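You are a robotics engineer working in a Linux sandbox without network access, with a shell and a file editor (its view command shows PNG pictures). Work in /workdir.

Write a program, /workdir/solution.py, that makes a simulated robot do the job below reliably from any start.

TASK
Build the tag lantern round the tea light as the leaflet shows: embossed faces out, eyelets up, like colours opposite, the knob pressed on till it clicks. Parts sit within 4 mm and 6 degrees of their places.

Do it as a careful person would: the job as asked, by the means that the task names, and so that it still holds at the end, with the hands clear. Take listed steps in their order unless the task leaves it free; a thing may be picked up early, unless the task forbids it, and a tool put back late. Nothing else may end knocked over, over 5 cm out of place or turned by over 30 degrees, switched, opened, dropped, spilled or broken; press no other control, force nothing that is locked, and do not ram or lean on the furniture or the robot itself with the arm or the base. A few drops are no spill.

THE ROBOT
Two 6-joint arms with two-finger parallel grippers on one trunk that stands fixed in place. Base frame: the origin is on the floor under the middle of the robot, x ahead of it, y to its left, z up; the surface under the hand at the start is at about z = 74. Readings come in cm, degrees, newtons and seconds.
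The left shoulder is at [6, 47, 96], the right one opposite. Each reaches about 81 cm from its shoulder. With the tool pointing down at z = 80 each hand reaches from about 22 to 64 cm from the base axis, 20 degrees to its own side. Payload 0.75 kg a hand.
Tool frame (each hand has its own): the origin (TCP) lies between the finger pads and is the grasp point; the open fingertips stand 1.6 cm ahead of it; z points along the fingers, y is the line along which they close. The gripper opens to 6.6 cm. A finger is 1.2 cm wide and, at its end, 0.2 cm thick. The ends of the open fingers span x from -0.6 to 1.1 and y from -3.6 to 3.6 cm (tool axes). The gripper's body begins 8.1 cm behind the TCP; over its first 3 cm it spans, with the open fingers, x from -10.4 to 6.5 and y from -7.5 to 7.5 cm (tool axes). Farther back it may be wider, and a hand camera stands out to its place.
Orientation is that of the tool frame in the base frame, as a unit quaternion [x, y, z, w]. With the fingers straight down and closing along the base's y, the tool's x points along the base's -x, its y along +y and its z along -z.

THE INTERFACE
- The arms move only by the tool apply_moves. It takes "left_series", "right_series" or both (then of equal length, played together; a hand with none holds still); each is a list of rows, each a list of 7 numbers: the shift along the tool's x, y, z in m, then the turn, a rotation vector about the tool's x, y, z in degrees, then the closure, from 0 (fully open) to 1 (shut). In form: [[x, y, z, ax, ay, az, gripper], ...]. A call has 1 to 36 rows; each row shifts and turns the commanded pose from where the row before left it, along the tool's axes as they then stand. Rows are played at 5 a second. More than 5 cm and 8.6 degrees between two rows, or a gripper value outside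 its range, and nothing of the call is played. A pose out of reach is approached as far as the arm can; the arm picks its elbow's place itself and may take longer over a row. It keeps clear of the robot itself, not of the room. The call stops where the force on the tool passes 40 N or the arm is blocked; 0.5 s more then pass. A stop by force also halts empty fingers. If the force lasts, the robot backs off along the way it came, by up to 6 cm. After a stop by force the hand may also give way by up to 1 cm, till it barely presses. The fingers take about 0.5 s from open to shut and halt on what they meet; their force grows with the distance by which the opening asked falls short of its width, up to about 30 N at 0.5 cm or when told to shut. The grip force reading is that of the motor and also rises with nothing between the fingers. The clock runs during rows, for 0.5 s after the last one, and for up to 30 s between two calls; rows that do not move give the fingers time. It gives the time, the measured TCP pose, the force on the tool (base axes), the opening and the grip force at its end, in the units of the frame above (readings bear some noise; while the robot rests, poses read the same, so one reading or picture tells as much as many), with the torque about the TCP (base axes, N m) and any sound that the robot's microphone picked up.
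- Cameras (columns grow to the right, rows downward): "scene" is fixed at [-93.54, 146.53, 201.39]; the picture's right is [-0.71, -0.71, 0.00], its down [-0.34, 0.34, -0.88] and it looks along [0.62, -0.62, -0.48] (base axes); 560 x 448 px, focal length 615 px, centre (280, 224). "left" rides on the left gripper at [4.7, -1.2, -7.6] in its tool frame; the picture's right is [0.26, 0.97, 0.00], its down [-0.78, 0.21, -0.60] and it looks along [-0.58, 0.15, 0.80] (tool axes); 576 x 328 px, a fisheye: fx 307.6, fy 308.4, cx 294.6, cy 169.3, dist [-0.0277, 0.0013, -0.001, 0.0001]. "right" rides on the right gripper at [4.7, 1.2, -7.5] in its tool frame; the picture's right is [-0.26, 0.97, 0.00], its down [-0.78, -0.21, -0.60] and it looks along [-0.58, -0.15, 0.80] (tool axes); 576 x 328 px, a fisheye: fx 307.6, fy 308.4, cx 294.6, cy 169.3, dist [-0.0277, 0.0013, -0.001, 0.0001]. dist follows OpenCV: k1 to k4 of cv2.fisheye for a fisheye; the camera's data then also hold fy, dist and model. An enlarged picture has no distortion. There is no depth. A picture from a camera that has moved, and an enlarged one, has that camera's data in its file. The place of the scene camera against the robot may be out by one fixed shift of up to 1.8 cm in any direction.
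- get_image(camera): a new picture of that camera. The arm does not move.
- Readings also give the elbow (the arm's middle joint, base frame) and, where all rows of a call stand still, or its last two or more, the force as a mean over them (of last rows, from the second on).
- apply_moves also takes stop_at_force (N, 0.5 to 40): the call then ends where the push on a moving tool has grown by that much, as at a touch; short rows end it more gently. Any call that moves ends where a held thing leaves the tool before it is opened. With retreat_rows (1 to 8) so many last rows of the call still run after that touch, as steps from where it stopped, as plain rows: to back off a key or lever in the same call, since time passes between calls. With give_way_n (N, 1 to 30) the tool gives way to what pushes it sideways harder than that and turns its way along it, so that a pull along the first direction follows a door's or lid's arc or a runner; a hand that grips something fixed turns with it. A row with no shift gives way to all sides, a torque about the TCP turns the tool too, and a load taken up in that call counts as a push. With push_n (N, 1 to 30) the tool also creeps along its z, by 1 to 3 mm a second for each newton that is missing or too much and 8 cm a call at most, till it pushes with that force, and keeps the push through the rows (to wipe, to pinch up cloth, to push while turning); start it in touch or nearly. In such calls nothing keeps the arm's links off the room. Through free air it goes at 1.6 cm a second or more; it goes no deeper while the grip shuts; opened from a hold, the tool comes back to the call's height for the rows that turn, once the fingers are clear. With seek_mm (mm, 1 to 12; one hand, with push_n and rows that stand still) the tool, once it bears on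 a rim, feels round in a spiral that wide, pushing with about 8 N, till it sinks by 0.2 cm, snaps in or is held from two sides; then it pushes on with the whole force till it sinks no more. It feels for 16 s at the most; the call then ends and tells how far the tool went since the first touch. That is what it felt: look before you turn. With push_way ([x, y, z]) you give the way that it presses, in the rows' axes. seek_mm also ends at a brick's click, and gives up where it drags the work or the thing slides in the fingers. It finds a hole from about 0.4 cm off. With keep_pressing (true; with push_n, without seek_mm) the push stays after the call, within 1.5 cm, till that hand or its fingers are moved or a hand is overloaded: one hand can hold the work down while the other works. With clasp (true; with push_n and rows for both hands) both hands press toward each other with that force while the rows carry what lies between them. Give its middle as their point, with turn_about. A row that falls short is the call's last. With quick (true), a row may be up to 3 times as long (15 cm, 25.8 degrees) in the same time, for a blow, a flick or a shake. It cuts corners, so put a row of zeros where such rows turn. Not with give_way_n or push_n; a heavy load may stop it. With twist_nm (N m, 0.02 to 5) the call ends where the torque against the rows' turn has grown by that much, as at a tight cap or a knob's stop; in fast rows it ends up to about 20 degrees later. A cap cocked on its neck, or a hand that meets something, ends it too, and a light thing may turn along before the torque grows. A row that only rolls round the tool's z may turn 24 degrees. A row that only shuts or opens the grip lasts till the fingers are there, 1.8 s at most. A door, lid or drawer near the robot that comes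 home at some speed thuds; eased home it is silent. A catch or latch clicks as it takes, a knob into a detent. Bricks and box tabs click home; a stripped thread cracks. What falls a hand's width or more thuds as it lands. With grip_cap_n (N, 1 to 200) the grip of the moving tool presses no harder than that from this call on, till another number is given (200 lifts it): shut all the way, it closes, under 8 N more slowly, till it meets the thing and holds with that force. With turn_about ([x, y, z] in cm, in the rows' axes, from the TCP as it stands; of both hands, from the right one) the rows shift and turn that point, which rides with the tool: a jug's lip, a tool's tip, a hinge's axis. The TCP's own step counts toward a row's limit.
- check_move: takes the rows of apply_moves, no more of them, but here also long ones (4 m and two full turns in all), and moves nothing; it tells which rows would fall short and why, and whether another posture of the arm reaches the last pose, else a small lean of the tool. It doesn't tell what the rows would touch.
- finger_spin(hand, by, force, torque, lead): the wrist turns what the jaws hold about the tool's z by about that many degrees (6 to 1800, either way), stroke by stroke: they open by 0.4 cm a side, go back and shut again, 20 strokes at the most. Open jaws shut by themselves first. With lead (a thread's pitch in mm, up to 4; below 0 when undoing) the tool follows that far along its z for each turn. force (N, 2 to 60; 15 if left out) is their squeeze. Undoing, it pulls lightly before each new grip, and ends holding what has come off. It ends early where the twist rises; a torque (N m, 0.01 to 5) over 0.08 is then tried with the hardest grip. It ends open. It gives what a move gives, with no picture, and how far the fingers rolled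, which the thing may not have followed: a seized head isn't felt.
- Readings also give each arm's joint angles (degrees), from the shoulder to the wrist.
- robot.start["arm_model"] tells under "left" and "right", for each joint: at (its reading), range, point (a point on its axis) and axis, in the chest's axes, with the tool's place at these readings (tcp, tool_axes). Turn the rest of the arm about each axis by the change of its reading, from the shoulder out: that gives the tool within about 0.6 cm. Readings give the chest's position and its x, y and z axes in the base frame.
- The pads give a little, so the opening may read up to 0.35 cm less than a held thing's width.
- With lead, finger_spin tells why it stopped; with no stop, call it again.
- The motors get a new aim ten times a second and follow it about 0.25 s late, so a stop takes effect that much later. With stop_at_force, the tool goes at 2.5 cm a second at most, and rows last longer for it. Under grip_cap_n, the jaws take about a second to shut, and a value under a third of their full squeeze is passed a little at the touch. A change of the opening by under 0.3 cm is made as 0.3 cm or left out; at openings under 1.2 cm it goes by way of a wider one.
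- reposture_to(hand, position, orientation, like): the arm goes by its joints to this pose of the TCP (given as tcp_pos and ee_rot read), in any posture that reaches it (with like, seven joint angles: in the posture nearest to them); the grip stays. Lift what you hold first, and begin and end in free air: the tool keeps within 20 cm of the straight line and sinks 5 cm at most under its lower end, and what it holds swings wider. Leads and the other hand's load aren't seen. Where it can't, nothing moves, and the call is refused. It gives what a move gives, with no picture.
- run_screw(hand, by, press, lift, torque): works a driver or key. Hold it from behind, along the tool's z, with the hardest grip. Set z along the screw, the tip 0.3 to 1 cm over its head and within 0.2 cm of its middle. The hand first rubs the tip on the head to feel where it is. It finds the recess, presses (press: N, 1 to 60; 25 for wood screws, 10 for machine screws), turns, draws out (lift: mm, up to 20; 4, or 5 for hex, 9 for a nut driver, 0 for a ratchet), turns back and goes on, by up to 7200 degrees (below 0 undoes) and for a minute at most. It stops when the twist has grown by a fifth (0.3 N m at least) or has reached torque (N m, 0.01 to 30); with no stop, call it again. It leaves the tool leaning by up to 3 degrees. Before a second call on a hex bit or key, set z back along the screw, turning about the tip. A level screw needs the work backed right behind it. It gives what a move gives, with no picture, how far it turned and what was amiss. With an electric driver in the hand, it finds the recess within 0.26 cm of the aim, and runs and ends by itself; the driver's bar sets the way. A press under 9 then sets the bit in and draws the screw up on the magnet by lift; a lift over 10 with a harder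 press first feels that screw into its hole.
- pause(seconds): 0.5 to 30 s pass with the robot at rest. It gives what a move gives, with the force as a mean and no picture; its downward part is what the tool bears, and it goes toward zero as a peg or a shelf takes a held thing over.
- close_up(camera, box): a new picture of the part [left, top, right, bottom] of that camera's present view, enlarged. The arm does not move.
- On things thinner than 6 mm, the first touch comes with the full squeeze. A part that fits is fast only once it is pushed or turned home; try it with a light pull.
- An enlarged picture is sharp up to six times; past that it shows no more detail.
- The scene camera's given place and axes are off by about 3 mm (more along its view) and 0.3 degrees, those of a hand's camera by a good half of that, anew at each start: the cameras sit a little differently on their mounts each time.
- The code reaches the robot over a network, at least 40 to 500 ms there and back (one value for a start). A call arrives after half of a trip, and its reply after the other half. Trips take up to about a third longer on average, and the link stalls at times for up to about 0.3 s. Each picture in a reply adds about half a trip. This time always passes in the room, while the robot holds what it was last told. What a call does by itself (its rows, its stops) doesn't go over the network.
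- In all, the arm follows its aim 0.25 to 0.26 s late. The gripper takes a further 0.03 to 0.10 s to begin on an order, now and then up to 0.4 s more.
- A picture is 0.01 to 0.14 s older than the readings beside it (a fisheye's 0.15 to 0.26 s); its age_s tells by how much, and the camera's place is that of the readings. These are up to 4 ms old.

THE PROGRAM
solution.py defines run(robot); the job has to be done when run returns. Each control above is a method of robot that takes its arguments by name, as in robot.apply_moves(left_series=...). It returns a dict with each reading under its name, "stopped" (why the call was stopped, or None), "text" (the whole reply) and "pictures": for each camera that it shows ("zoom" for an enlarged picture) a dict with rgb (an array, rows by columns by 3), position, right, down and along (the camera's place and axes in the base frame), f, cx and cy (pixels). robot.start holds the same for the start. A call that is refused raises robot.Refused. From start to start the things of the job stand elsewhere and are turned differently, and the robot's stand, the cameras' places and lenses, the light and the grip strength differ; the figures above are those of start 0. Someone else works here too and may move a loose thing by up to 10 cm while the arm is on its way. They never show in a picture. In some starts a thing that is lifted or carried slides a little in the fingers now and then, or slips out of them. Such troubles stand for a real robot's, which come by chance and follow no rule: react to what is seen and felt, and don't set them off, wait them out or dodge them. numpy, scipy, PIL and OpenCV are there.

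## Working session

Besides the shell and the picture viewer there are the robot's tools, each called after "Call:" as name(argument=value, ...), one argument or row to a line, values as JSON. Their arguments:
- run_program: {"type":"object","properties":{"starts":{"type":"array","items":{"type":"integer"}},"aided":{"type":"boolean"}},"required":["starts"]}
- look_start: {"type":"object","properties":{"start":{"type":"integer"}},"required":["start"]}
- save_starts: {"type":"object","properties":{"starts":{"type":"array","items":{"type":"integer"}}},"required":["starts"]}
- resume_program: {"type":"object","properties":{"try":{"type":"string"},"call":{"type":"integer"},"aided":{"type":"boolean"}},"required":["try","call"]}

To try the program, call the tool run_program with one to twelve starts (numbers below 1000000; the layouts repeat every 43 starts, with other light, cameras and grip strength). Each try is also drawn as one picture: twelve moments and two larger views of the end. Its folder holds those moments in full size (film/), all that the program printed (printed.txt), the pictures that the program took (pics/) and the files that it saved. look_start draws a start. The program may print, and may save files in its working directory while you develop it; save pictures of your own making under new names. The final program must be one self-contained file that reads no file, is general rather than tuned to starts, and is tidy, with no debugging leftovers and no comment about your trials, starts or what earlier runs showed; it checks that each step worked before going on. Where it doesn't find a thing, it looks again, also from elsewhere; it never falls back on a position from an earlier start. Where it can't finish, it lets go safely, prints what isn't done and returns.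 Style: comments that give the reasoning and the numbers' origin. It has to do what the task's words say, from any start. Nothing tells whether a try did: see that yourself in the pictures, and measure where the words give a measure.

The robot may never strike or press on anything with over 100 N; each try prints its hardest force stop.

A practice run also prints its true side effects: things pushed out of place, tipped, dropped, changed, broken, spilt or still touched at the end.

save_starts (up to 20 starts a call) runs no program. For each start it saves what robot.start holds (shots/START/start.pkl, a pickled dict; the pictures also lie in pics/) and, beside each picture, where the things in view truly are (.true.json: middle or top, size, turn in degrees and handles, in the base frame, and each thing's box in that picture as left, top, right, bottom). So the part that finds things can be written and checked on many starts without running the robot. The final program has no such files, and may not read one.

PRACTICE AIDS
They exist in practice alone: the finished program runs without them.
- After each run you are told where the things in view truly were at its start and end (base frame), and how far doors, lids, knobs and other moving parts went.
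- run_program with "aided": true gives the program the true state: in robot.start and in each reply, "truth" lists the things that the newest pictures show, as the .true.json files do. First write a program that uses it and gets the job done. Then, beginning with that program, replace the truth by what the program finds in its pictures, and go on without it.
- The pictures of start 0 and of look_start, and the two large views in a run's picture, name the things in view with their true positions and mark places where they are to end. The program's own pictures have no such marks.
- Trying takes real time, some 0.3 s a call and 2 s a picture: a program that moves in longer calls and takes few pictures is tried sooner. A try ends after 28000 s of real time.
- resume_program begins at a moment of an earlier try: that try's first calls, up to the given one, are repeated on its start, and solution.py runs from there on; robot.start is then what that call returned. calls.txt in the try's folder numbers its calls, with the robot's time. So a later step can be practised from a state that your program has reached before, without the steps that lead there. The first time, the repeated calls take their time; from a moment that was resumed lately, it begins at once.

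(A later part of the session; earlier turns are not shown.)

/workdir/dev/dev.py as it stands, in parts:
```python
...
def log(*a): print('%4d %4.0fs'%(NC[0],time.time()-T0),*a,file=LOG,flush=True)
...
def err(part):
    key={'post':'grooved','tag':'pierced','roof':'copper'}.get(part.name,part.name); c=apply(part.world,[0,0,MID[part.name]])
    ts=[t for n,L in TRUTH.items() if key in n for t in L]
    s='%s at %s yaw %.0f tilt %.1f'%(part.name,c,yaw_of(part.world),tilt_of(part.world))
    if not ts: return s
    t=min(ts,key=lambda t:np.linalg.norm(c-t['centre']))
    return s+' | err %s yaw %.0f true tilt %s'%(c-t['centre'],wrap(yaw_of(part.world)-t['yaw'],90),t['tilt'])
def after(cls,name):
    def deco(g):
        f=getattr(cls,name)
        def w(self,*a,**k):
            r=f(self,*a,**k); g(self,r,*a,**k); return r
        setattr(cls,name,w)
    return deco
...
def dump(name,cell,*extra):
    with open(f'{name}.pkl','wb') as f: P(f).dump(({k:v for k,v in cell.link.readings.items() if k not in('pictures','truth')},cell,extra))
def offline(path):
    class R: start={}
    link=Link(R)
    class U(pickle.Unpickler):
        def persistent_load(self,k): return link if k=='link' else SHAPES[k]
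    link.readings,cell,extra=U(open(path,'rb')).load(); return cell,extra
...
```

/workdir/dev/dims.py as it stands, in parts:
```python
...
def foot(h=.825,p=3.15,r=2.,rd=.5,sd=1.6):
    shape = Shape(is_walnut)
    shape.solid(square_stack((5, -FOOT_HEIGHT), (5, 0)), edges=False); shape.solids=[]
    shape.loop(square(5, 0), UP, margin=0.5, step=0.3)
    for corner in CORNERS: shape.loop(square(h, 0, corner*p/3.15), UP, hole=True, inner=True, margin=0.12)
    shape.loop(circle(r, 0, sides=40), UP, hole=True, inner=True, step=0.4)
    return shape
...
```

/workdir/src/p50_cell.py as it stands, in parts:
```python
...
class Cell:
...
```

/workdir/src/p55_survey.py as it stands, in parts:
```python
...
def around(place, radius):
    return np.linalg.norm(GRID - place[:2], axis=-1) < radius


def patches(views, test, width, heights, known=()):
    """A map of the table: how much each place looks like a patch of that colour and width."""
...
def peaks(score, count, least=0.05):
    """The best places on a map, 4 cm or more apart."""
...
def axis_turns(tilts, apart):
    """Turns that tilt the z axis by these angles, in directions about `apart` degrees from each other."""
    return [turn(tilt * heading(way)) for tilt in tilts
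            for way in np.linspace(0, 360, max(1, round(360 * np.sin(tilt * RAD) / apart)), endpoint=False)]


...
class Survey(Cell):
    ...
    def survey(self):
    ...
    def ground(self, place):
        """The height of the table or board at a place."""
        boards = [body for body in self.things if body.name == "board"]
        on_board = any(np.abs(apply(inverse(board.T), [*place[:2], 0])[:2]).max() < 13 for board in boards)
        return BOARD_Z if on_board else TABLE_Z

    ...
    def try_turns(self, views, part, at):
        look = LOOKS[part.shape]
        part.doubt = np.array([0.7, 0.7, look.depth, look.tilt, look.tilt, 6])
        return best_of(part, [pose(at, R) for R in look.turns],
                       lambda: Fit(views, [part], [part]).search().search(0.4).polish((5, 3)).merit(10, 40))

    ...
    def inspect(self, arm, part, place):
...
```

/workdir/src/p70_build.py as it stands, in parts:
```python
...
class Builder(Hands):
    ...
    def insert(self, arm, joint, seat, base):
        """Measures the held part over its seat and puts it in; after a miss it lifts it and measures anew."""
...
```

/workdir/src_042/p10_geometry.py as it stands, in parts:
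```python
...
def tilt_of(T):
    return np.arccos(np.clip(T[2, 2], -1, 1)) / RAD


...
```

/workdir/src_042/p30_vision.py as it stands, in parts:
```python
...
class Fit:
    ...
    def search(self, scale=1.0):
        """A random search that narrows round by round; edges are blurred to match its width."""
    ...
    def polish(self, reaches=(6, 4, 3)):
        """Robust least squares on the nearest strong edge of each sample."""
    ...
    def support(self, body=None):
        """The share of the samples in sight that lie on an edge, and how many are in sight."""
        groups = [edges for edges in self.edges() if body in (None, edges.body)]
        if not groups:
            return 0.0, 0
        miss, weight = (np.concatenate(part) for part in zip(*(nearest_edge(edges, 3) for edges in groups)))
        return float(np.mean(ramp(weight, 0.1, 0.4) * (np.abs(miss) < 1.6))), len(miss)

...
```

```bash
cd /workdir && ls runs | tail -14; ls runs/046_start357 | head -80; ls runs/046_start357/pics | head -100 | tr '\n' ' '; cat runs/046_start357/log.txt 2>/dev/null | head -70
```

```text
045_start329
045_start332
046_start304
046_start312
046_start345
046_start346
046_start349
046_start351
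046_start354
046_start357
046_start359
046_start362
046_start365
046_start368
calls.txt
film
film.png
kd.npy
log.txt
moves.txt
pics
printed.txt
solution.py
v0006_001_ex_foot.jpg
v0009_002_ex_foot.jpg
v0012_003_ex_foot.jpg
v0016_004_ex_foot.jpg
v0019_005_ex_foot.jpg
v0022_006_ex_foot.jpg
v0031_007_over.jpg
v0040_008_over.jpg
v0043_009_board.jpg
v0046_010_board.jpg
v0049_011_ex_frame.jpg
v0051_012_in_frame.jpg
v0054_013_ex_tealight.jpg
v0056_014_in_tealight.jpg
v0060_015_ex_tealight.jpg
v0060_016_in_tealight.jpg
v0063_017_ex_tealight.jpg
v0063_018_in_tealight.jpg
v0072_019_over.jpg
v0075_020_ex_tealight.jpg
v0075_021_in_tealight.jpg
v0078_022_ex_tealight.jpg
v0078_023_in_tealight.jpg
v0081_024_ex_tealight.jpg
v0081_025_in_tealight.jpg
v0090_026_over.jpg
v0093_027_ex_tealight.jpg
v0093_028_in_tealight.jpg
v0096_029_ex_tealight.jpg
v0096_030_in_tealight.jpg
v0099_031_ex_tealight.jpg
v0099_032_in_tealight.jpg
v0108_033_over.jpg
v0111_034_ex_tealight.jpg
v0111_035_in_tealight.jpg
v0114_036_ex_tealight.jpg
v0114_037_in_tealight.jpg
v0118_038_ex_tealight.jpg
v0118_039_in_tealight.jpg
v0128_040_over.jpg
v0131_041_ex_tealight.jpg
v0131_042_in_tealight.jpg
v0134_043_ex_tealight.jpg
v0134_044_in_tealight.jpg
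v0137_045_ex_tealight.jpg
v0137_046_in_tealight.jpg
000_left.json 000_left.png 000_right.json 000_right.png 000_scene.json 000_scene.png 001_left.json 001_left.png 002_right.json 002_right.png 006_left.json 006_left.png 007_zoom.json 007_zoom.png 009_left.json 009_left.png 010_zoom.json 010_zoom.png 013_left.json 013_left.png 015_zoom.json 015_zoom.png 019_right.json 019_right.png 020_zoom.json 020_zoom.png 023_right.json 023_right.png 024_zoom.json 024_zoom.png 027_right.json 027_right.png 028_zoom.json 028_zoom.png 033_left.json 033_left.png 035_left.json 035_left.png 038_left.json 038_left.png 040_left.json 040_left.png 045_right.json 045_right.png 047_right.json 047_right.png 050_right.json 050_right.png 052_right.json 052_right.png 056_zoom.json 056_zoom.png 060_zoom.json 060_zoom.png 064_zoom.json 064_zoom.png 067_zoom.json 067_zoom.png 071_zoom.json 071_zoom.png 073_zoom.json 073_zoom.png 079_zoom.json 079_zoom.png 083_zoom.json 083_zoom.png 086_left.json 086_left.png 089_left.json 089_left.png 091_left.json 091_left.png 093_left.json 093_left.png 098_zoom.json 098_zoom.png 101_zoom.json 101_zoom.png 105_zoom.json 105_zoom.png 109_right.json 109_right.png 111_right.json 111_right.png 114_right.json 114_right.png 116_right.json 116_right.png 120_zoom.json 120_zoom.png 123_zoom.json 123_zoom.png 127_zoom.json 127_zoom.png 131_left.json 131_left.png 133_left.json 133_left.png 135_left.json 135_left.png    1    1s mount left [  1. 176.] [-0.02  0.27  0.23]
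   2    1s mount right [  0.99 176.  ] [-0.03  0.01  0.06]
   6    4s   examine foot [53.  -7.5] share 0.89
   9    7s   examine foot [ 50.5 -10. ] share 0.93
  12   10s   examine foot [50. -9.] share 0.94
  16   14s   examine foot [52.  -6.5] share 0.96
  19   17s   examine foot [52. -8.] share 0.92
  22   20s   examine foot [51.5 -8. ] share 0.96
  22   21s offsets [-2.02 -0.22  0.01  5.35  1.32 -2.56] [ 0.57  0.28  0.02 -2.22  0.7   1.21] misfit 1.3 foot at [51.54 -7.94 75.1 ] yaw 50 tilt 0.0 | err [-0.26 -0.24  0.  ] yaw 0 true tilt 0
  43   39s board [0.97, 0.84, 0.94, 0.9] post at [52.31  8.11 81.51] yaw 179 tilt 0.0 | err [-0.39 -0.29  0.01] yaw 0 true tilt 0 post at [52.56 26.11 81.51] yaw 179 tilt 0.0 | err [-0.44 -0.29  0.01] yaw 0 true tilt 0
  46   42s board [0.68, 0.84, 0.64, 0.59] tag at [ 48.12 -38.95  80.2 ] yaw 180 tilt 0.0 | err [-0.18 -0.25  0.  ] yaw 1 true tilt 90 tag at [ 54.2  -27.99  80.2 ] yaw 180 tilt 0.0 | err [-0.2  -0.19  0.  ] yaw 1 true tilt 90
  49   46s   examine frame [42.5 27.5] share 0.89
  51   49s inspect True [  0.92 520.  ] frame at [43.02 27.69 75.89] yaw 51 tilt 5.0 | err [-0.28 -0.31 -0.01] yaw -0 true tilt 5
  54   53s   examine tea light [31. 28.] share 0.92
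  56   56s inspect False [  0.47 124.  ] tea light at [30.61 28.13 76.33] yaw 5 tilt 22.4 | err [-0.09 -0.27 -0.07] yaw 34 true tilt 28
  60   60s   examine tea light [ 34.5 -21.5] share 0.15
  60   60s inspect False [ 0.15 65.  ] tea light at [ 32.9  -21.71  76.4 ] yaw -2 tilt 20.3 | err [  2.2  -50.11  -0.  ] yaw 27 true tilt 28
  63   63s   examine tea light [46.5  6. ] share 0.16
  63   63s inspect False [ 0.16 61.  ] tea light at [45.99  6.95 76.46] yaw 0 tilt 20.1 | err [ 15.29 -21.45   0.06] yaw 29 true tilt 28
  75   74s   examine tea light [ 43.5 -21.5] share 0.15
  75   74s inspect False [ 0.15 66.  ] tea light at [ 43.65 -21.53  77.  ] yaw 0 tilt 24.7 | err [ 12.95 -49.93   0.6 ] yaw 29 true tilt 28
  78   77s   examine tea light [47. 21.] share 0.05
  78   77s inspect False [ 0.05 59.  ] tea light at [46.52 21.62 76.92] yaw -2 tilt 19.9 | err [15.82 -6.78  0.52] yaw 27 true tilt 28
  81   81s   examine tea light [54.   5.5] share 0.42
  81   81s inspect False [ 0.42 44.  ] tea light at [54.97  6.13 76.39] yaw -4 tilt 31.3 | err [ 24.27 -22.27  -0.01] yaw 25 true tilt 28
  93   94s   examine tea light [ 54.5 -22.5] share 0.27
  93   94s inspect False [ 0.27 55.  ] tea light at [ 54.32 -23.06  76.89] yaw 3 tilt 22.5 | err [ 23.62 -51.46   0.49] yaw 32 true tilt 28
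  96   97s   examine tea light [36.   5.5] share 0.06
  96   97s inspect False [ 0.06 71.  ] tea light at [35.32  6.45 76.75] yaw 2 tilt 20.9 | err [  4.62 -21.95   0.35] yaw 31 true tilt 28
  99  102s   examine tea light [ 49.5 -22.5] share 0.20
  99  102s inspect False [ 0.2 51. ] tea light at [ 49.03 -23.31  76.6 ] yaw -0 tilt 22.7 | err [ 18.33 -51.71   0.2 ] yaw 29 true tilt 28
 111  114s   examine tea light [38.  8.] share 0.18
 111  114s inspect False [ 0.18 67.  ] tea light at [36.88  7.49 76.93] yaw 1 tilt 24.5 | err [  6.18 -20.91   0.53] yaw 30 true tilt 28
 114  116s   examine tea light [55.  28.5] share 0.36
 114  116s inspect False [ 0.36 45.  ] tea light at [55.49 28.06 76.18] yaw 4 tilt 32.5 | err [24.79 -0.34 -0.22] yaw 33 true tilt 28
 118  121s   examine tea light [ 40.5 -21.5] share 0.12
 118  121s inspect False [ 0.12 65.  ] tea light at [ 40.31 -21.45  76.87] yaw 0 tilt 26.5 | err [  9.61 -49.85   0.47] yaw 29 true tilt 28
 131  133s   examine tea light [42.  6.] share 0.06
 131  133s inspect False [ 0.06 70.  ] tea light at [42.21  6.3  76.71] yaw -0 tilt 19.4 | err [ 11.51 -22.1    0.31] yaw 29 true tilt 28
 134  136s   examine tea light [ 46.5 -22. ] share 0.19
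 134  136s inspect False [ 0.19 57.  ] tea light at [ 46.37 -23.38  76.36] yaw -0 tilt 26.9 | err [ 15.67 -51.78  -0.04] yaw 29 true tilt 28
 137  138s   examine tea light [ 54.5 -33.5] share 0.23
 137  138s inspect False [ 0.23 50.  ] tea light at [ 54.15 -34.15  76.87] yaw 2 tilt 20.3 | err [ 23.45 -62.55   0.47] yaw 31 true tilt 28
 137  138s Traceback (most recent call last):
  File "solution.py", line 5, in run
    c=Builder(robot); c.build(); c.clear_hands(); log('ALL DONE')
                      ~~~~~~~^^
  File "/workdir/src/p70_build.py", line 39, in build
    self.survey()
    ~~~~~~~~~~~^^
  File "/workdir/src/p55_survey.py", line 96, in survey
    self.find(self.left, self.tea_light, left)
    ~~~~~~~~~^^^^^^^^^^^^^^^^^^^^^^^^^^^^^^^^^
  File "/workdir/src/p55_survey.py", line 252, in find
    raise Trouble(f"the {part.name} is nowhere to be seen")
load.Trouble: the tea light is nowhere to be seen
```

```bash
cd /workdir && cat dev/full.py; ls dev; cat dev/make.sh; cat dev/summ.sh
```

```text
import sys; sys.path.insert(0,'/workdir/dev')
from dev import *
def run(robot):
    try:
        c=Builder(robot); c.build(); c.clear_hands(); log('ALL DONE')
    except Exception: log(traceback.format_exc())
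__pycache__
a1.py
a2.py
a3.py
a4.py
a5.py
a6.py
a7.py
b1.py
b2.py
b3.py
b4.py
b5.py
b6.py
dev.py
dims.py
e1.py
e2.py
ed.py
exp.py
f2.py
f3.py
f4.py
f5.py
feas.py
fingerP.npy
fit0.py
full.py
lib0.py
lib1.py
load.py
lu.py
m1.py
m2.py
m3.py
m4.py
make.sh
meas.py
o2.py
over.py
ps.py
replay.py
splay.py
summ.sh
t1.py
t2.py
t3.py
t4.py
thr.py
truths.py
wb.py
wb2.py
wb3.py
wb4.py
#!/bin/bash
cat /workdir/src/p*.py > /workdir/solution.py; cd /workdir; python -m py_compile solution.py && wc -l solution.py; rm -rf __pycache__
#!/bin/bash
# summary of a run
for d in /workdir/runs/$1_start*; do echo "== $(basename $d): $(grep -c 'confirm True' $d/log.txt) in; $(tail -2 $d/log.txt | grep -v '^$' | tail -1 | cut -c1-110); measures $(grep -c ' measure ' $d/log.txt)"; grep -h "RECOVER\|confirm False\|plan NONE" $d/log.txt | cut -c1-${2:-130} | head -${3:-6}; grep -h -o "^[0-9]* .*heard: [a-z]*" $d/moves.txt | awk '{printf "%s:%s ",$1,$NF}'; echo; done
```

```bash
cd /workdir && for d in runs/04[0-6]_start*; do s=${d##*start}; grep -h "inspect True.*tea light" $d/log.txt 2>/dev/null | head -1 | sed -E "s/.*inspect True (\[[^]]*\]).*tilt ([0-9.]+) \|.*true tilt ([0-9]+).*/$((s%43)) $s \1 est \2 true \3/"; done | awk '$NF>3' | sort -n
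```

```text
1 216 [  0.85 133.  ] est 18.7 true 19
1 345 [  0.84 133.  ] est 18.7 true 19
2 260 [  0.81 137.  ] est 20.6 true 21
2 346 [  0.82 135.  ] est 20.7 true 21
4 262 [  0.79 141.  ] est 19.6 true 20
7 351 [  0.81 136.  ] est 18.2 true 19
7 50 [  0.86 136.  ] est 18.1 true 19
9 224 [  0.8 125. ] est 18.2 true 18
12 227 [  0.78 143.  ] est 18.7 true 19
13 271 [  0.57 133.  ] est 22.5 true 28
14 272 [  0.79 138.  ] est 25.4 true 26
14 315 [  0.72 139.  ] est 23.8 true 26
16 317 [  0.83 139.  ] est 17.4 true 18
18 233 [  0.82 138.  ] est 17.7 true 18
18 362 [  0.83 137.  ] est 17.6 true 18
25 326 [  0.77 140.  ] est 20.7 true 24
31 332 [  0.83 133.  ] est 17.2 true 18
```

```bash
cd /workdir && cat > dev/surv.py <<'E'
import sys; sys.path.insert(0,'/workdir/dev')
from dev import *
_tt=Survey.try_turns
_pic=Cell.picture
@after(Survey,'overlook')
def _(self,r,*a): dump('over_%d'%NC[0],self,r)
_ex=Survey.examine
FIRST=[None]
def examine(self,arm,part,place):
    r=_ex(self,arm,part,place); FIRST[0]=(part,r[1]) if part.name=='tea light' and r[0]>.44 else None; return r
Survey.examine=examine
def picture(self,*a,**k):
    v=_pic(self,*a,**k)
    if FIRST[0]: dump('two_%d'%NC[0],self,FIRST[0][1],v,TRUTH); FIRST[0]=None
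    return v
Cell.picture=picture
def run(robot):
    try:
        c=Builder(robot); c.survey(); log('ALL DONE')
    except Exception: log(traceback.format_exc())
E
cp dev/surv.py solution.py; grep -n "def picture" -A28 src/p50_cell.py
```

```text
117:    def picture(self, arm, points=None, pad=0.6):
118-        """An enlarged picture of these points and `pad` cm round them, or the camera's whole view."""
119-        blockers = [arm.hand, self.other(arm).hand] + self.things
120-        if points is None or not len(points):
121-            picture = self.link.call("get_image", camera=arm.side)["pictures"][arm.side]
122-            gain = white_balance(picture["rgb"], arm.gain)
123-            arm.gain = 0.7 * arm.gain + 0.3 * gain  # exposure changes with the view; enlarged pictures get the mean
124-            return View(picture, arm.camera, blockers, gain)
125-        local = apply(inverse(arm.camera.world), points)
126-        pixels = project(arm.lens, local)
127-        pad *= arm.lens["f"] / np.linalg.norm(local, axis=1).min()
128-        low, high = np.maximum(pixels.min(0) - pad, 0), np.minimum(pixels.max(0) + pad, HAND_PICTURE)
129-        half = np.minimum(max(48, (high - low).max() / 2), HAND_PICTURE / 2)  # 96 pixels make a sixfold zoom
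130-        middle = np.clip((low + high) / 2, half, HAND_PICTURE - half)
131-        box = [int(value) for value in (*(middle - half), *(middle + half))]
132-        picture = self.link.call("close_up", camera=arm.side, box=box)["pictures"]["zoom"]
133-        return View(picture, arm.camera, blockers, arm.gain)
134-
135-    def viewpoint(self, arm, points, distance, slant, azimuth=None, extra=(), sight=()):
136-        """A free pose from which the camera sees the points, from about `distance` cm away,
137-        `slant` degrees off the vertical and, if given, looking toward one of the `azimuth` directions.
138-
139-        `extra` lists further obstacles, and `sight` what may hide the points."""
140-        middle = points.mean(0)
141-        obstacles = self.obstacles(arm) + self.other(arm).bodies() + list(extra)
142-        radial = bearing(middle - arm.shoulder)
143-        ranked = []
144-        for toward, lean, roll, up, far in itertools.product(
145-                range(-75, 76, 15), (0, 15, 30, 45, 60), (0, -45, 45, -90, 90), (15, 3), (1, 1.2, 1.45, 1.75)):
```

Call:
run_program(
  starts=[357,400,401,412],
  aided=true,
)

```text
start 357: the program ran to its end; ended at 154 s after 64 calls; force stops 0; side effects: none; picture: runs/047_start357/film.png
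truly, at the start (base frame, cm): lantern foot middle [51.8, -7.7, 75.1], turned 50.0 degrees; battery tea light middle [30.7, 28.4, 76.4], turned 61.0 degrees; grooved post middle [53.0, 26.4, 81.5], turned -91.0 degrees; grooved post middle [52.9, 20.4, 81.5], turned -91.0 degrees; grooved post middle [52.8, 14.4, 81.5], turned -91.0 degrees; grooved post middle [52.7, 8.4, 81.5], turned -91.0 degrees; pink pierced tag middle [48.4, -27.7, 80.2], turned -91.0 degrees; teal pierced tag middle [48.3, -38.7, 80.2], turned -91.0 degrees; pink pierced tag middle [54.3, -38.8, 80.2], turned -91.0 degrees; teal pierced tag middle [54.4, -27.8, 80.2], turned -91.0 degrees; lantern top frame middle [43.3, 28.0, 75.9], turned 51.0 degrees; copper roof middle [32.8, -32.6, 77.5], turned 88.0 degrees; roof knob middle [40.2, -41.3, 75.9], turned 143.0 degrees; lantern tag board middle [44.4, -33.2, 75.5], turned -91.0 degrees; lantern post board middle [44.3, 17.5, 75.1], turned -91.0 degrees
truly, at the end (base frame, cm): lantern foot middle [51.8, -7.7, 75.1], turned 50.0 degrees; battery tea light middle [30.7, 28.4, 76.4], turned 61.0 degrees; grooved post middle [53.0, 26.4, 81.5], turned -91.0 degrees; grooved post middle [52.9, 20.4, 81.5], turned -91.0 degrees; grooved post middle [52.8, 14.4, 81.5], turned -91.0 degrees; grooved post middle [52.7, 8.4, 81.5], turned -91.0 degrees; pink pierced tag middle [48.4, -27.7, 80.2], turned -91.0 degrees; teal pierced tag middle [48.3, -38.7, 80.2], turned -91.0 degrees; pink pierced tag middle [54.3, -38.8, 80.2], turned -91.0 degrees; teal pierced tag middle [54.4, -27.8, 80.2], turned -91.0 degrees; lantern top frame middle [43.3, 28.0, 75.9], turned 51.0 degrees; copper roof middle [32.8, -32.6, 77.5], turned 88.0 degrees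; roof knob middle [40.2, -41.3, 75.9], turned 143.0 degrees; lantern tag board middle [44.4, -33.2, 75.5], turned -91.0 degrees; lantern post board middle [44.3, 17.5, 75.1], turned -91.0 degrees

start 400: the program ran to its end; ended at 141 s after 65 calls; force stops 0; side effects: none; picture: runs/047_start400/film.png
truly, at the start (base frame, cm): lantern foot middle [51.8, -7.7, 75.1], turned 50.0 degrees; battery tea light middle [30.7, 28.4, 76.4], turned 61.0 degrees; grooved post middle [53.0, 26.4, 81.5], turned -91.0 degrees; grooved post middle [52.9, 20.4, 81.5], turned -91.0 degrees; grooved post middle [52.8, 14.4, 81.5], turned -91.0 degrees; grooved post middle [52.7, 8.4, 81.5], turned -91.0 degrees; pink pierced tag middle [48.4, -27.7, 80.2], turned -91.0 degrees; teal pierced tag middle [48.3, -38.7, 80.2], turned -91.0 degrees; pink pierced tag middle [54.3, -38.8, 80.2], turned -91.0 degrees; teal pierced tag middle [54.4, -27.8, 80.2], turned -91.0 degrees; lantern top frame middle [43.3, 28.0, 75.9], turned 51.0 degrees; copper roof middle [32.8, -32.6, 77.5], turned 88.0 degrees; roof knob middle [40.2, -41.3, 75.9], turned 143.0 degrees; lantern post board middle [44.3, 17.5, 75.1], turned -91.0 degrees; lantern tag board middle [44.4, -33.2, 75.5], turned -91.0 degrees
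truly, at the end (base frame, cm): lantern foot middle [51.8, -7.7, 75.1], turned 50.0 degrees; battery tea light middle [30.7, 28.4, 76.4], turned 61.0 degrees; grooved post middle [53.0, 26.4, 81.5], turned -91.0 degrees; grooved post middle [52.9, 20.4, 81.5], turned -91.0 degrees; grooved post middle [52.8, 14.4, 81.5], turned -91.0 degrees; grooved post middle [52.7, 8.4, 81.5], turned -91.0 degrees; pink pierced tag middle [48.4, -27.7, 80.2], turned -91.0 degrees; teal pierced tag middle [48.3, -38.7, 80.2], turned -91.0 degrees; pink pierced tag middle [54.3, -38.8, 80.2], turned -91.0 degrees; teal pierced tag middle [54.4, -27.8, 80.2], turned -91.0 degrees; lantern top frame middle [43.3, 28.0, 75.9], turned 51.0 degrees; copper roof middle [32.8, -32.6, 77.5], turned 88.0 degrees; roof knob middle [40.2, -41.3, 75.9], turned 143.0 degrees; lantern tag board middle [44.4, -33.2, 75.5], turned -91.0 degrees; lantern post board middle [44.3, 17.5, 75.1], turned -91.0 degrees

start 401: the program ran to its end; ended at 171 s after 64 calls; force stops 0; side effects: none; picture: runs/047_start401/film.png
truly, at the start (base frame, cm): lantern foot middle [44.6, 0.4, 75.1], turned -73.0 degrees; battery tea light middle [33.8, 32.7, 76.4], turned -16.0 degrees; grooved post middle [56.2, 34.4, 81.5], turned -93.0 degrees; grooved post middle [55.9, 28.5, 81.5], turned -93.0 degrees; grooved post middle [55.5, 22.5, 81.5], turned -93.0 degrees; grooved post middle [55.2, 16.5, 81.5], turned -93.0 degrees; pink pierced tag middle [49.8, -23.2, 80.2], turned -93.0 degrees; teal pierced tag middle [49.2, -34.2, 80.2], turned -93.0 degrees; pink pierced tag middle [55.2, -34.5, 80.2], turned -93.0 degrees; teal pierced tag middle [55.8, -23.5, 80.2],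 turned -93.0 degrees; lantern top frame middle [44.0, 34.4, 76.0], turned -17.0 degrees; copper roof middle [30.7, -34.2, 77.1], turned 101.0 degrees; roof knob middle [41.7, -39.5, 75.9], turned 121.0 degrees; lantern tag board middle [45.5, -28.4, 75.5], turned -93.0 degrees; lantern post board middle [47.2, 25.9, 75.1], turned -93.0 degrees
truly, at the end (base frame, cm): lantern foot middle [44.6, 0.4, 75.1], turned -73.0 degrees; battery tea light middle [33.8, 32.7, 76.4], turned -16.0 degrees; grooved post middle [56.2, 34.4, 81.5], turned -93.0 degrees; grooved post middle [55.9, 28.5, 81.5], turned -93.0 degrees; grooved post middle [55.5, 22.5, 81.5], turned -93.0 degrees; grooved post middle [55.2, 16.5, 81.5], turned -93.0 degrees; pink pierced tag middle [49.8, -23.2, 80.2], turned -93.0 degrees; teal pierced tag middle [49.2, -34.2, 80.2], turned -93.0 degrees; pink pierced tag middle [55.2, -34.5, 80.2], turned -93.0 degrees; teal pierced tag middle [55.8, -23.5, 80.2], turned -93.0 degrees; lantern top frame middle [44.0, 34.4, 76.0], turned -17.0 degrees; copper roof middle [30.7, -34.2, 77.1], turned 101.0 degrees; roof knob middle [41.7, -39.5, 75.9], turned 121.0 degrees; lantern post board middle [47.2, 25.9, 75.1], turned -93.0 degrees; lantern tag board middle [45.5, -28.4, 75.5], turned -93.0 degrees

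start 412: the program ran to its end; ended at 150 s after 63 calls; force stops 0; side effects: none; picture: runs/047_start412/film.png
truly, at the start (base frame, cm): lantern foot middle [53.6, -2.4, 75.1], turned -80.0 degrees; battery tea light middle [33.5, 21.0, 76.4], turned 92.0 degrees; grooved post middle [58.0, 33.2, 81.5], turned -98.0 degrees; grooved post middle [57.1, 27.3, 81.5], turned -98.0 degrees; grooved post middle [56.2, 21.4, 81.5], turned -98.0 degrees; grooved post middle [55.4, 15.4, 81.5], turned -98.0 degrees; pink pierced tag middle [49.0, -23.0, 80.2], turned -90.0 degrees; teal pierced tag middle [49.0, -34.0, 80.2], turned -90.0 degrees; pink pierced tag middle [55.0, -34.0, 80.2], turned -90.0 degrees; teal pierced tag middle [55.0, -23.0, 80.2], turned -90.0 degrees; lantern top frame middle [42.4, 29.8, 76.0], turned -2.0 degrees; copper roof middle [33.2, -25.4, 77.5], turned -170.0 degrees; roof knob middle [51.7, -40.4, 75.9], turned -90.0 degrees; lantern tag board middle [45.0, -28.5, 75.5], turned -90.0 degrees; lantern post board middle [48.3, 25.6, 75.1], turned -98.0 degrees
truly, at the end (base frame, cm): lantern foot middle [53.6, -2.4, 75.1], turned -80.0 degrees; battery tea light middle [33.5, 21.0, 76.4], turned 92.0 degrees; grooved post middle [58.0, 33.2, 81.5], turned -98.0 degrees; grooved post middle [57.1, 27.3, 81.5], turned -98.0 degrees; grooved post middle [56.2, 21.4, 81.5], turned -98.0 degrees; grooved post middle [55.4, 15.4, 81.5], turned -98.0 degrees; pink pierced tag middle [49.0, -23.0, 80.2], turned -90.0 degrees; teal pierced tag middle [49.0, -34.0, 80.2], turned -90.0 degrees; pink pierced tag middle [55.0, -34.0, 80.2], turned -90.0 degrees; teal pierced tag middle [55.0, -23.0, 80.2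], turned -90.0 degrees; lantern top frame middle [42.4, 29.8, 76.0], turned -2.0 degrees; copper roof middle [33.2, -25.4, 77.5], turned -170.0 degrees; roof knob middle [51.7, -40.4, 75.9], turned -90.0 degrees; lantern tag board middle [45.0, -28.5, 75.5], turned -90.0 degrees; lantern post board middle [48.3, 25.6, 75.1], turned -98.0 degrees
```

```bash
cd /workdir && grep -h "tea light" runs/047_*/log.txt | cut -c1-170; ls runs/047_start357/*.pkl; cat dev/load.py | head -60
```

```text
  57   42s   examine tea light [31. 28.] share 0.95
  59   44s inspect True [  0.76 134.  ] tea light at [30.6  28.02 76.29] yaw -6 tilt 26.0 | err [-0.1  -0.38 -0.11] yaw 23 true tilt 28
  58   41s   examine tea light [30.5 28. ] share 0.92
  60   43s inspect True [  0.66 131.  ] tea light at [30.27 28.04 76.08] yaw 0 tilt 25.3 | err [-0.43 -0.36 -0.32] yaw 29 true tilt 28
  54   41s   examine tea light [33.5 32.5] share 0.74
  57   43s inspect True [  0.75 139.  ] tea light at [33.36 32.87 76.48] yaw 1 tilt 24.6 | err [-0.44  0.17  0.08] yaw 17 true tilt 26
  56   43s   examine tea light [33.5 21.5] share 0.92
  58   45s inspect True [  0.79 140.  ] tea light at [33.4  21.65 76.27] yaw -2 tilt 21.0 | err [-0.1   0.65 -0.13] yaw -4 true tilt 24
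runs/047_start357/over_31.pkl
runs/047_start357/over_40.pkl
runs/047_start357/two_59.pkl
import glob,pickle,sys,time
for _f in sorted(glob.glob('/workdir/src/p*.py')): exec(compile(open(_f).read(),_f,'exec'))
np.set_printoptions(precision=2,suppress=True,linewidth=170)
def overlay(view,bodies,gamma=.7,hand=False):
    im=(np.clip(view.rgb[:,:,::-1]/255,0,1)**gamma*255).astype('u1').copy()
    for b in bodies:
        e=Edges(view,b,bodies,[],most=600)
        if not e.count: continue
        m,w=nearest_edge(e,3)
        for u,mm,ww in zip(e.pixels,m,w):
            col=(0,255,0) if abs(mm)<1.6 and ww>.25 else (0,0,255)
            cv2.circle(im,(int((u[0]-.5)*16),int((u[1]-.5)*16)),13,col,-1,cv2.LINE_AA,4)
    if hand:
        for b in view.blockers:
            for c in (b.shape.corners[:32],b.shape.corners[32:64]) if len(b.shape.corners)>100 and b.name in('left','right') else ():
                P=apply(b.world,c); H=ConvexHull(c)
                S=np.vstack([P[s[i]]+np.linspace(0,1,30)[:,None]*(P[s[(i+1)%3]]-P[s[i]]) for s in H.simplices for i in range(3)])
                S=S[(S-view.camera.at)@view.camera.world[:3,2]>.3]
                for u in view.project(S):
                    if abs(u).max()<2000: cv2.circle(im,(int(u[0]),int(u[1])),1,(255,255,0),-1)
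    return im
def sheet(ims,cols=3,sc=1.,out='/tmp/a.png',names=None):
    ims=[cv2.resize(i,None,fx=sc,fy=sc,interpolation=cv2.INTER_AREA if sc<1 else cv2.INTER_CUBIC) if sc!=1 else i for i in ims]
    h=max(i.shape[0] for i in ims); w=max(i.shape[1] for i in ims); rows=(len(ims)+cols-1)//cols
    M=np.zeros((rows*h,cols*w,3),np.uint8)
    for k,i in enumerate(ims):
        r,c=divmod(k,cols); M[r*h:r*h+i.shape[0],c*w:c*w+i.shape[1]]=i
        cv2.putText(M,str(names[k] if names else k),(c*w+3,r*h+13),0,0.45,(0,255,255),1)
    cv2.imwrite(out,M)
def campose(p): return pose(p['position'],np.array([p['right'],p['down'],p['along']]).T)
```

```bash
cd /workdir/dev && cat > t5.py <<'E'
from dev import *
import glob
SAVE[0]=False
for p in sorted(glob.glob('/workdir/runs/047_*/two_*.pkl')):
    for name,turns in (('old',axis_turns((0,20),20)),('0,15,30/20',axis_turns((0,15,30),20)),('0,17,30/15',axis_turns((0,17,30),15))):
        c,(first,second,truth)=offline(p); TRUTH.update(truth)
        LOOKS[TEA_LIGHT]=LOOKS[TEA_LIGHT]._replace(turns=turns)
        part=c.tea_light; arm=c.left; t=time.time()
        c.try_turns([first],part,[*part.at[:2],c.ground(part.at)+.2])
        out='%s %s n=%d first tilt %.0f'%(p[-24:-11],name,len(turns),tilt_of(part.T))
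        for k in range(2):
            Fit([second],[part],[arm.hand]).search(1.5).search(0.4)
            c.try_turns([first,second],part,part.at)
            fit=Fit([first,second],[part],[part,first.camera.parent,arm.hand]).search(.3).polish()
            out+=' | %.2f tilt %.1f'%(fit.support()[0],tilt_of(part.T))
        print(out,err(part)[-45:],'%.0fs'%(time.time()-t))
E
python t5.py; rm -f log.txt moves.txt
```

```text
/047_start357 old n=7 first tilt 25 | 0.68 tilt 27.5 | 0.72 tilt 27.5 | err [-0.19 -0.5  -0.11] yaw 26 true tilt 28 1s
/047_start357 0,15,30/20 n=15 first tilt 26 | 0.72 tilt 26.0 | 0.76 tilt 25.5 | err [-0.11 -0.39 -0.08] yaw 23 true tilt 28 1s
/047_start357 0,17,30/15 n=20 first tilt 31 | 0.54 tilt 30.6 | 0.56 tilt 30.8 | err [-0.12 -0.26 -0.11] yaw 38 true tilt 28 2s
/047_start400 old n=7 first tilt 29 | 0.60 tilt 27.8 | 0.74 tilt 27.3 | err [-0.45 -0.34 -0.23] yaw 33 true tilt 28 1s
/047_start400 0,15,30/20 n=15 first tilt 24 | 0.75 tilt 25.1 | 0.77 tilt 25.0 | err [-0.47 -0.26 -0.17] yaw 29 true tilt 28 1s
/047_start400 0,17,30/15 n=20 first tilt 27 | 0.77 tilt 26.5 | 0.78 tilt 26.3 | err [-0.46 -0.26 -0.18] yaw 23 true tilt 28 2s
/047_start401 old n=7 first tilt 24 | 0.72 tilt 23.9 | 0.72 tilt 23.4 | err [-0.38  0.16  0.04] yaw 13 true tilt 26 1s
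/047_start401 0,15,30/20 n=15 first tilt 24 | 0.70 tilt 23.7 | 0.72 tilt 23.3 | err [-0.38  0.16  0.04] yaw 13 true tilt 26 1s
/047_start401 0,17,30/15 n=20 first tilt 24 | 0.71 tilt 23.8 | 0.71 tilt 23.4 | err [-0.37  0.14  0.01] yaw 11 true tilt 26 2s
/047_start412 old n=7 first tilt 20 | 0.79 tilt 20.5 | 0.77 tilt 20.5 | err [-0.12  0.68 -0.08] yaw -3 true tilt 24 1s
/047_start412 0,15,30/20 n=15 first tilt 21 | 0.79 tilt 20.7 | 0.77 tilt 20.2 | err [-0.12  0.69 -0.08] yaw -3 true tilt 24 1s
/047_start412 0,17,30/15 n=20 first tilt 21 | 0.79 tilt 20.7 | 0.77 tilt 20.4 | err [-0.12  0.67 -0.1 ] yaw -6 true tilt 24 2s
```

```bash
cd /workdir/dev && cat > t6.py <<'E'
from dev import *
import glob
SAVE[0]=False
for d in sorted(glob.glob('/workdir/runs/047_*')):
    c,_=offline(glob.glob(d+'/two_*.pkl')[0])
    c0,(views,)=offline(sorted(glob.glob(d+'/over_*.pkl'))[0])
    look=LOOKS[TEA_LIGHT]
    s=patches(views,look.test,look.width,[look.height],c.things)*(c.open_table&~around(c.foot.at,6))
    print(d[-8:],c.tea_light.at,[(p.tolist(),round(float(s[around(p,.1)][0]),2)) for p in peaks(s,7)])
E
python t6.py; rm -f log.txt moves.txt
```

```text
start357 [31.37 28.1  74.67] [([31.0, 28.0], 0.25), ([34.0, -21.5], 0.11), ([46.5, 6.0], 0.11), ([46.5, 21.0], 0.11), ([54.0, 5.5], 0.1), ([46.5, 15.5], 0.08), ([54.5, 28.5], 0.08)]
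start400 [30.98 27.96 74.48] [([30.5, 28.0], 0.27), ([35.0, -21.0], 0.11), ([46.0, 6.5], 0.11), ([46.5, 21.5], 0.1), ([44.0, 53.5], 0.1), ([46.5, 15.0], 0.08), ([33.5, 22.5], 0.08)]
start401 [34.05 32.75 74.82] [([33.5, 32.5], 0.25), ([51.0, 36.0], 0.13), ([48.5, 14.5], 0.12), ([49.5, 30.5], 0.11), ([36.5, -16.0], 0.1), ([57.0, 14.0], 0.1), ([49.5, 24.5], 0.09)]
start412 [34.04 21.61 74.59] [([33.5, 21.5], 0.26), ([51.5, 36.5], 0.13), ([36.0, -16.0], 0.12), ([49.0, 15.0], 0.12), ([38.0, 37.5], 0.11), ([57.5, 14.0], 0.11), ([50.0, 24.5], 0.1)]
```

```bash
cd /workdir && cp -r src src_046 && cd dev && python - <<'E'
from ed import *
f='p55_survey.py'
import inspect,ed
print(inspect.getsource(ed))
E
```

```text
def sub(f,a,b,n=1):
    f='/workdir/src/'+f if '/' not in f else f
    s=open(f).read(); assert s.count(a)>=1,(f,a); assert n==0 or s.count(a)==1,('many',f,a); open(f,'w').write(s.replace(a,b))
def cut(f,a,b,new):
    f='/workdir/src/'+f; s=open(f).read(); i=s.index(a); j=s.index(b,i) if b else len(s); open(f,'w').write(s[:i]+new+s[j:])
```

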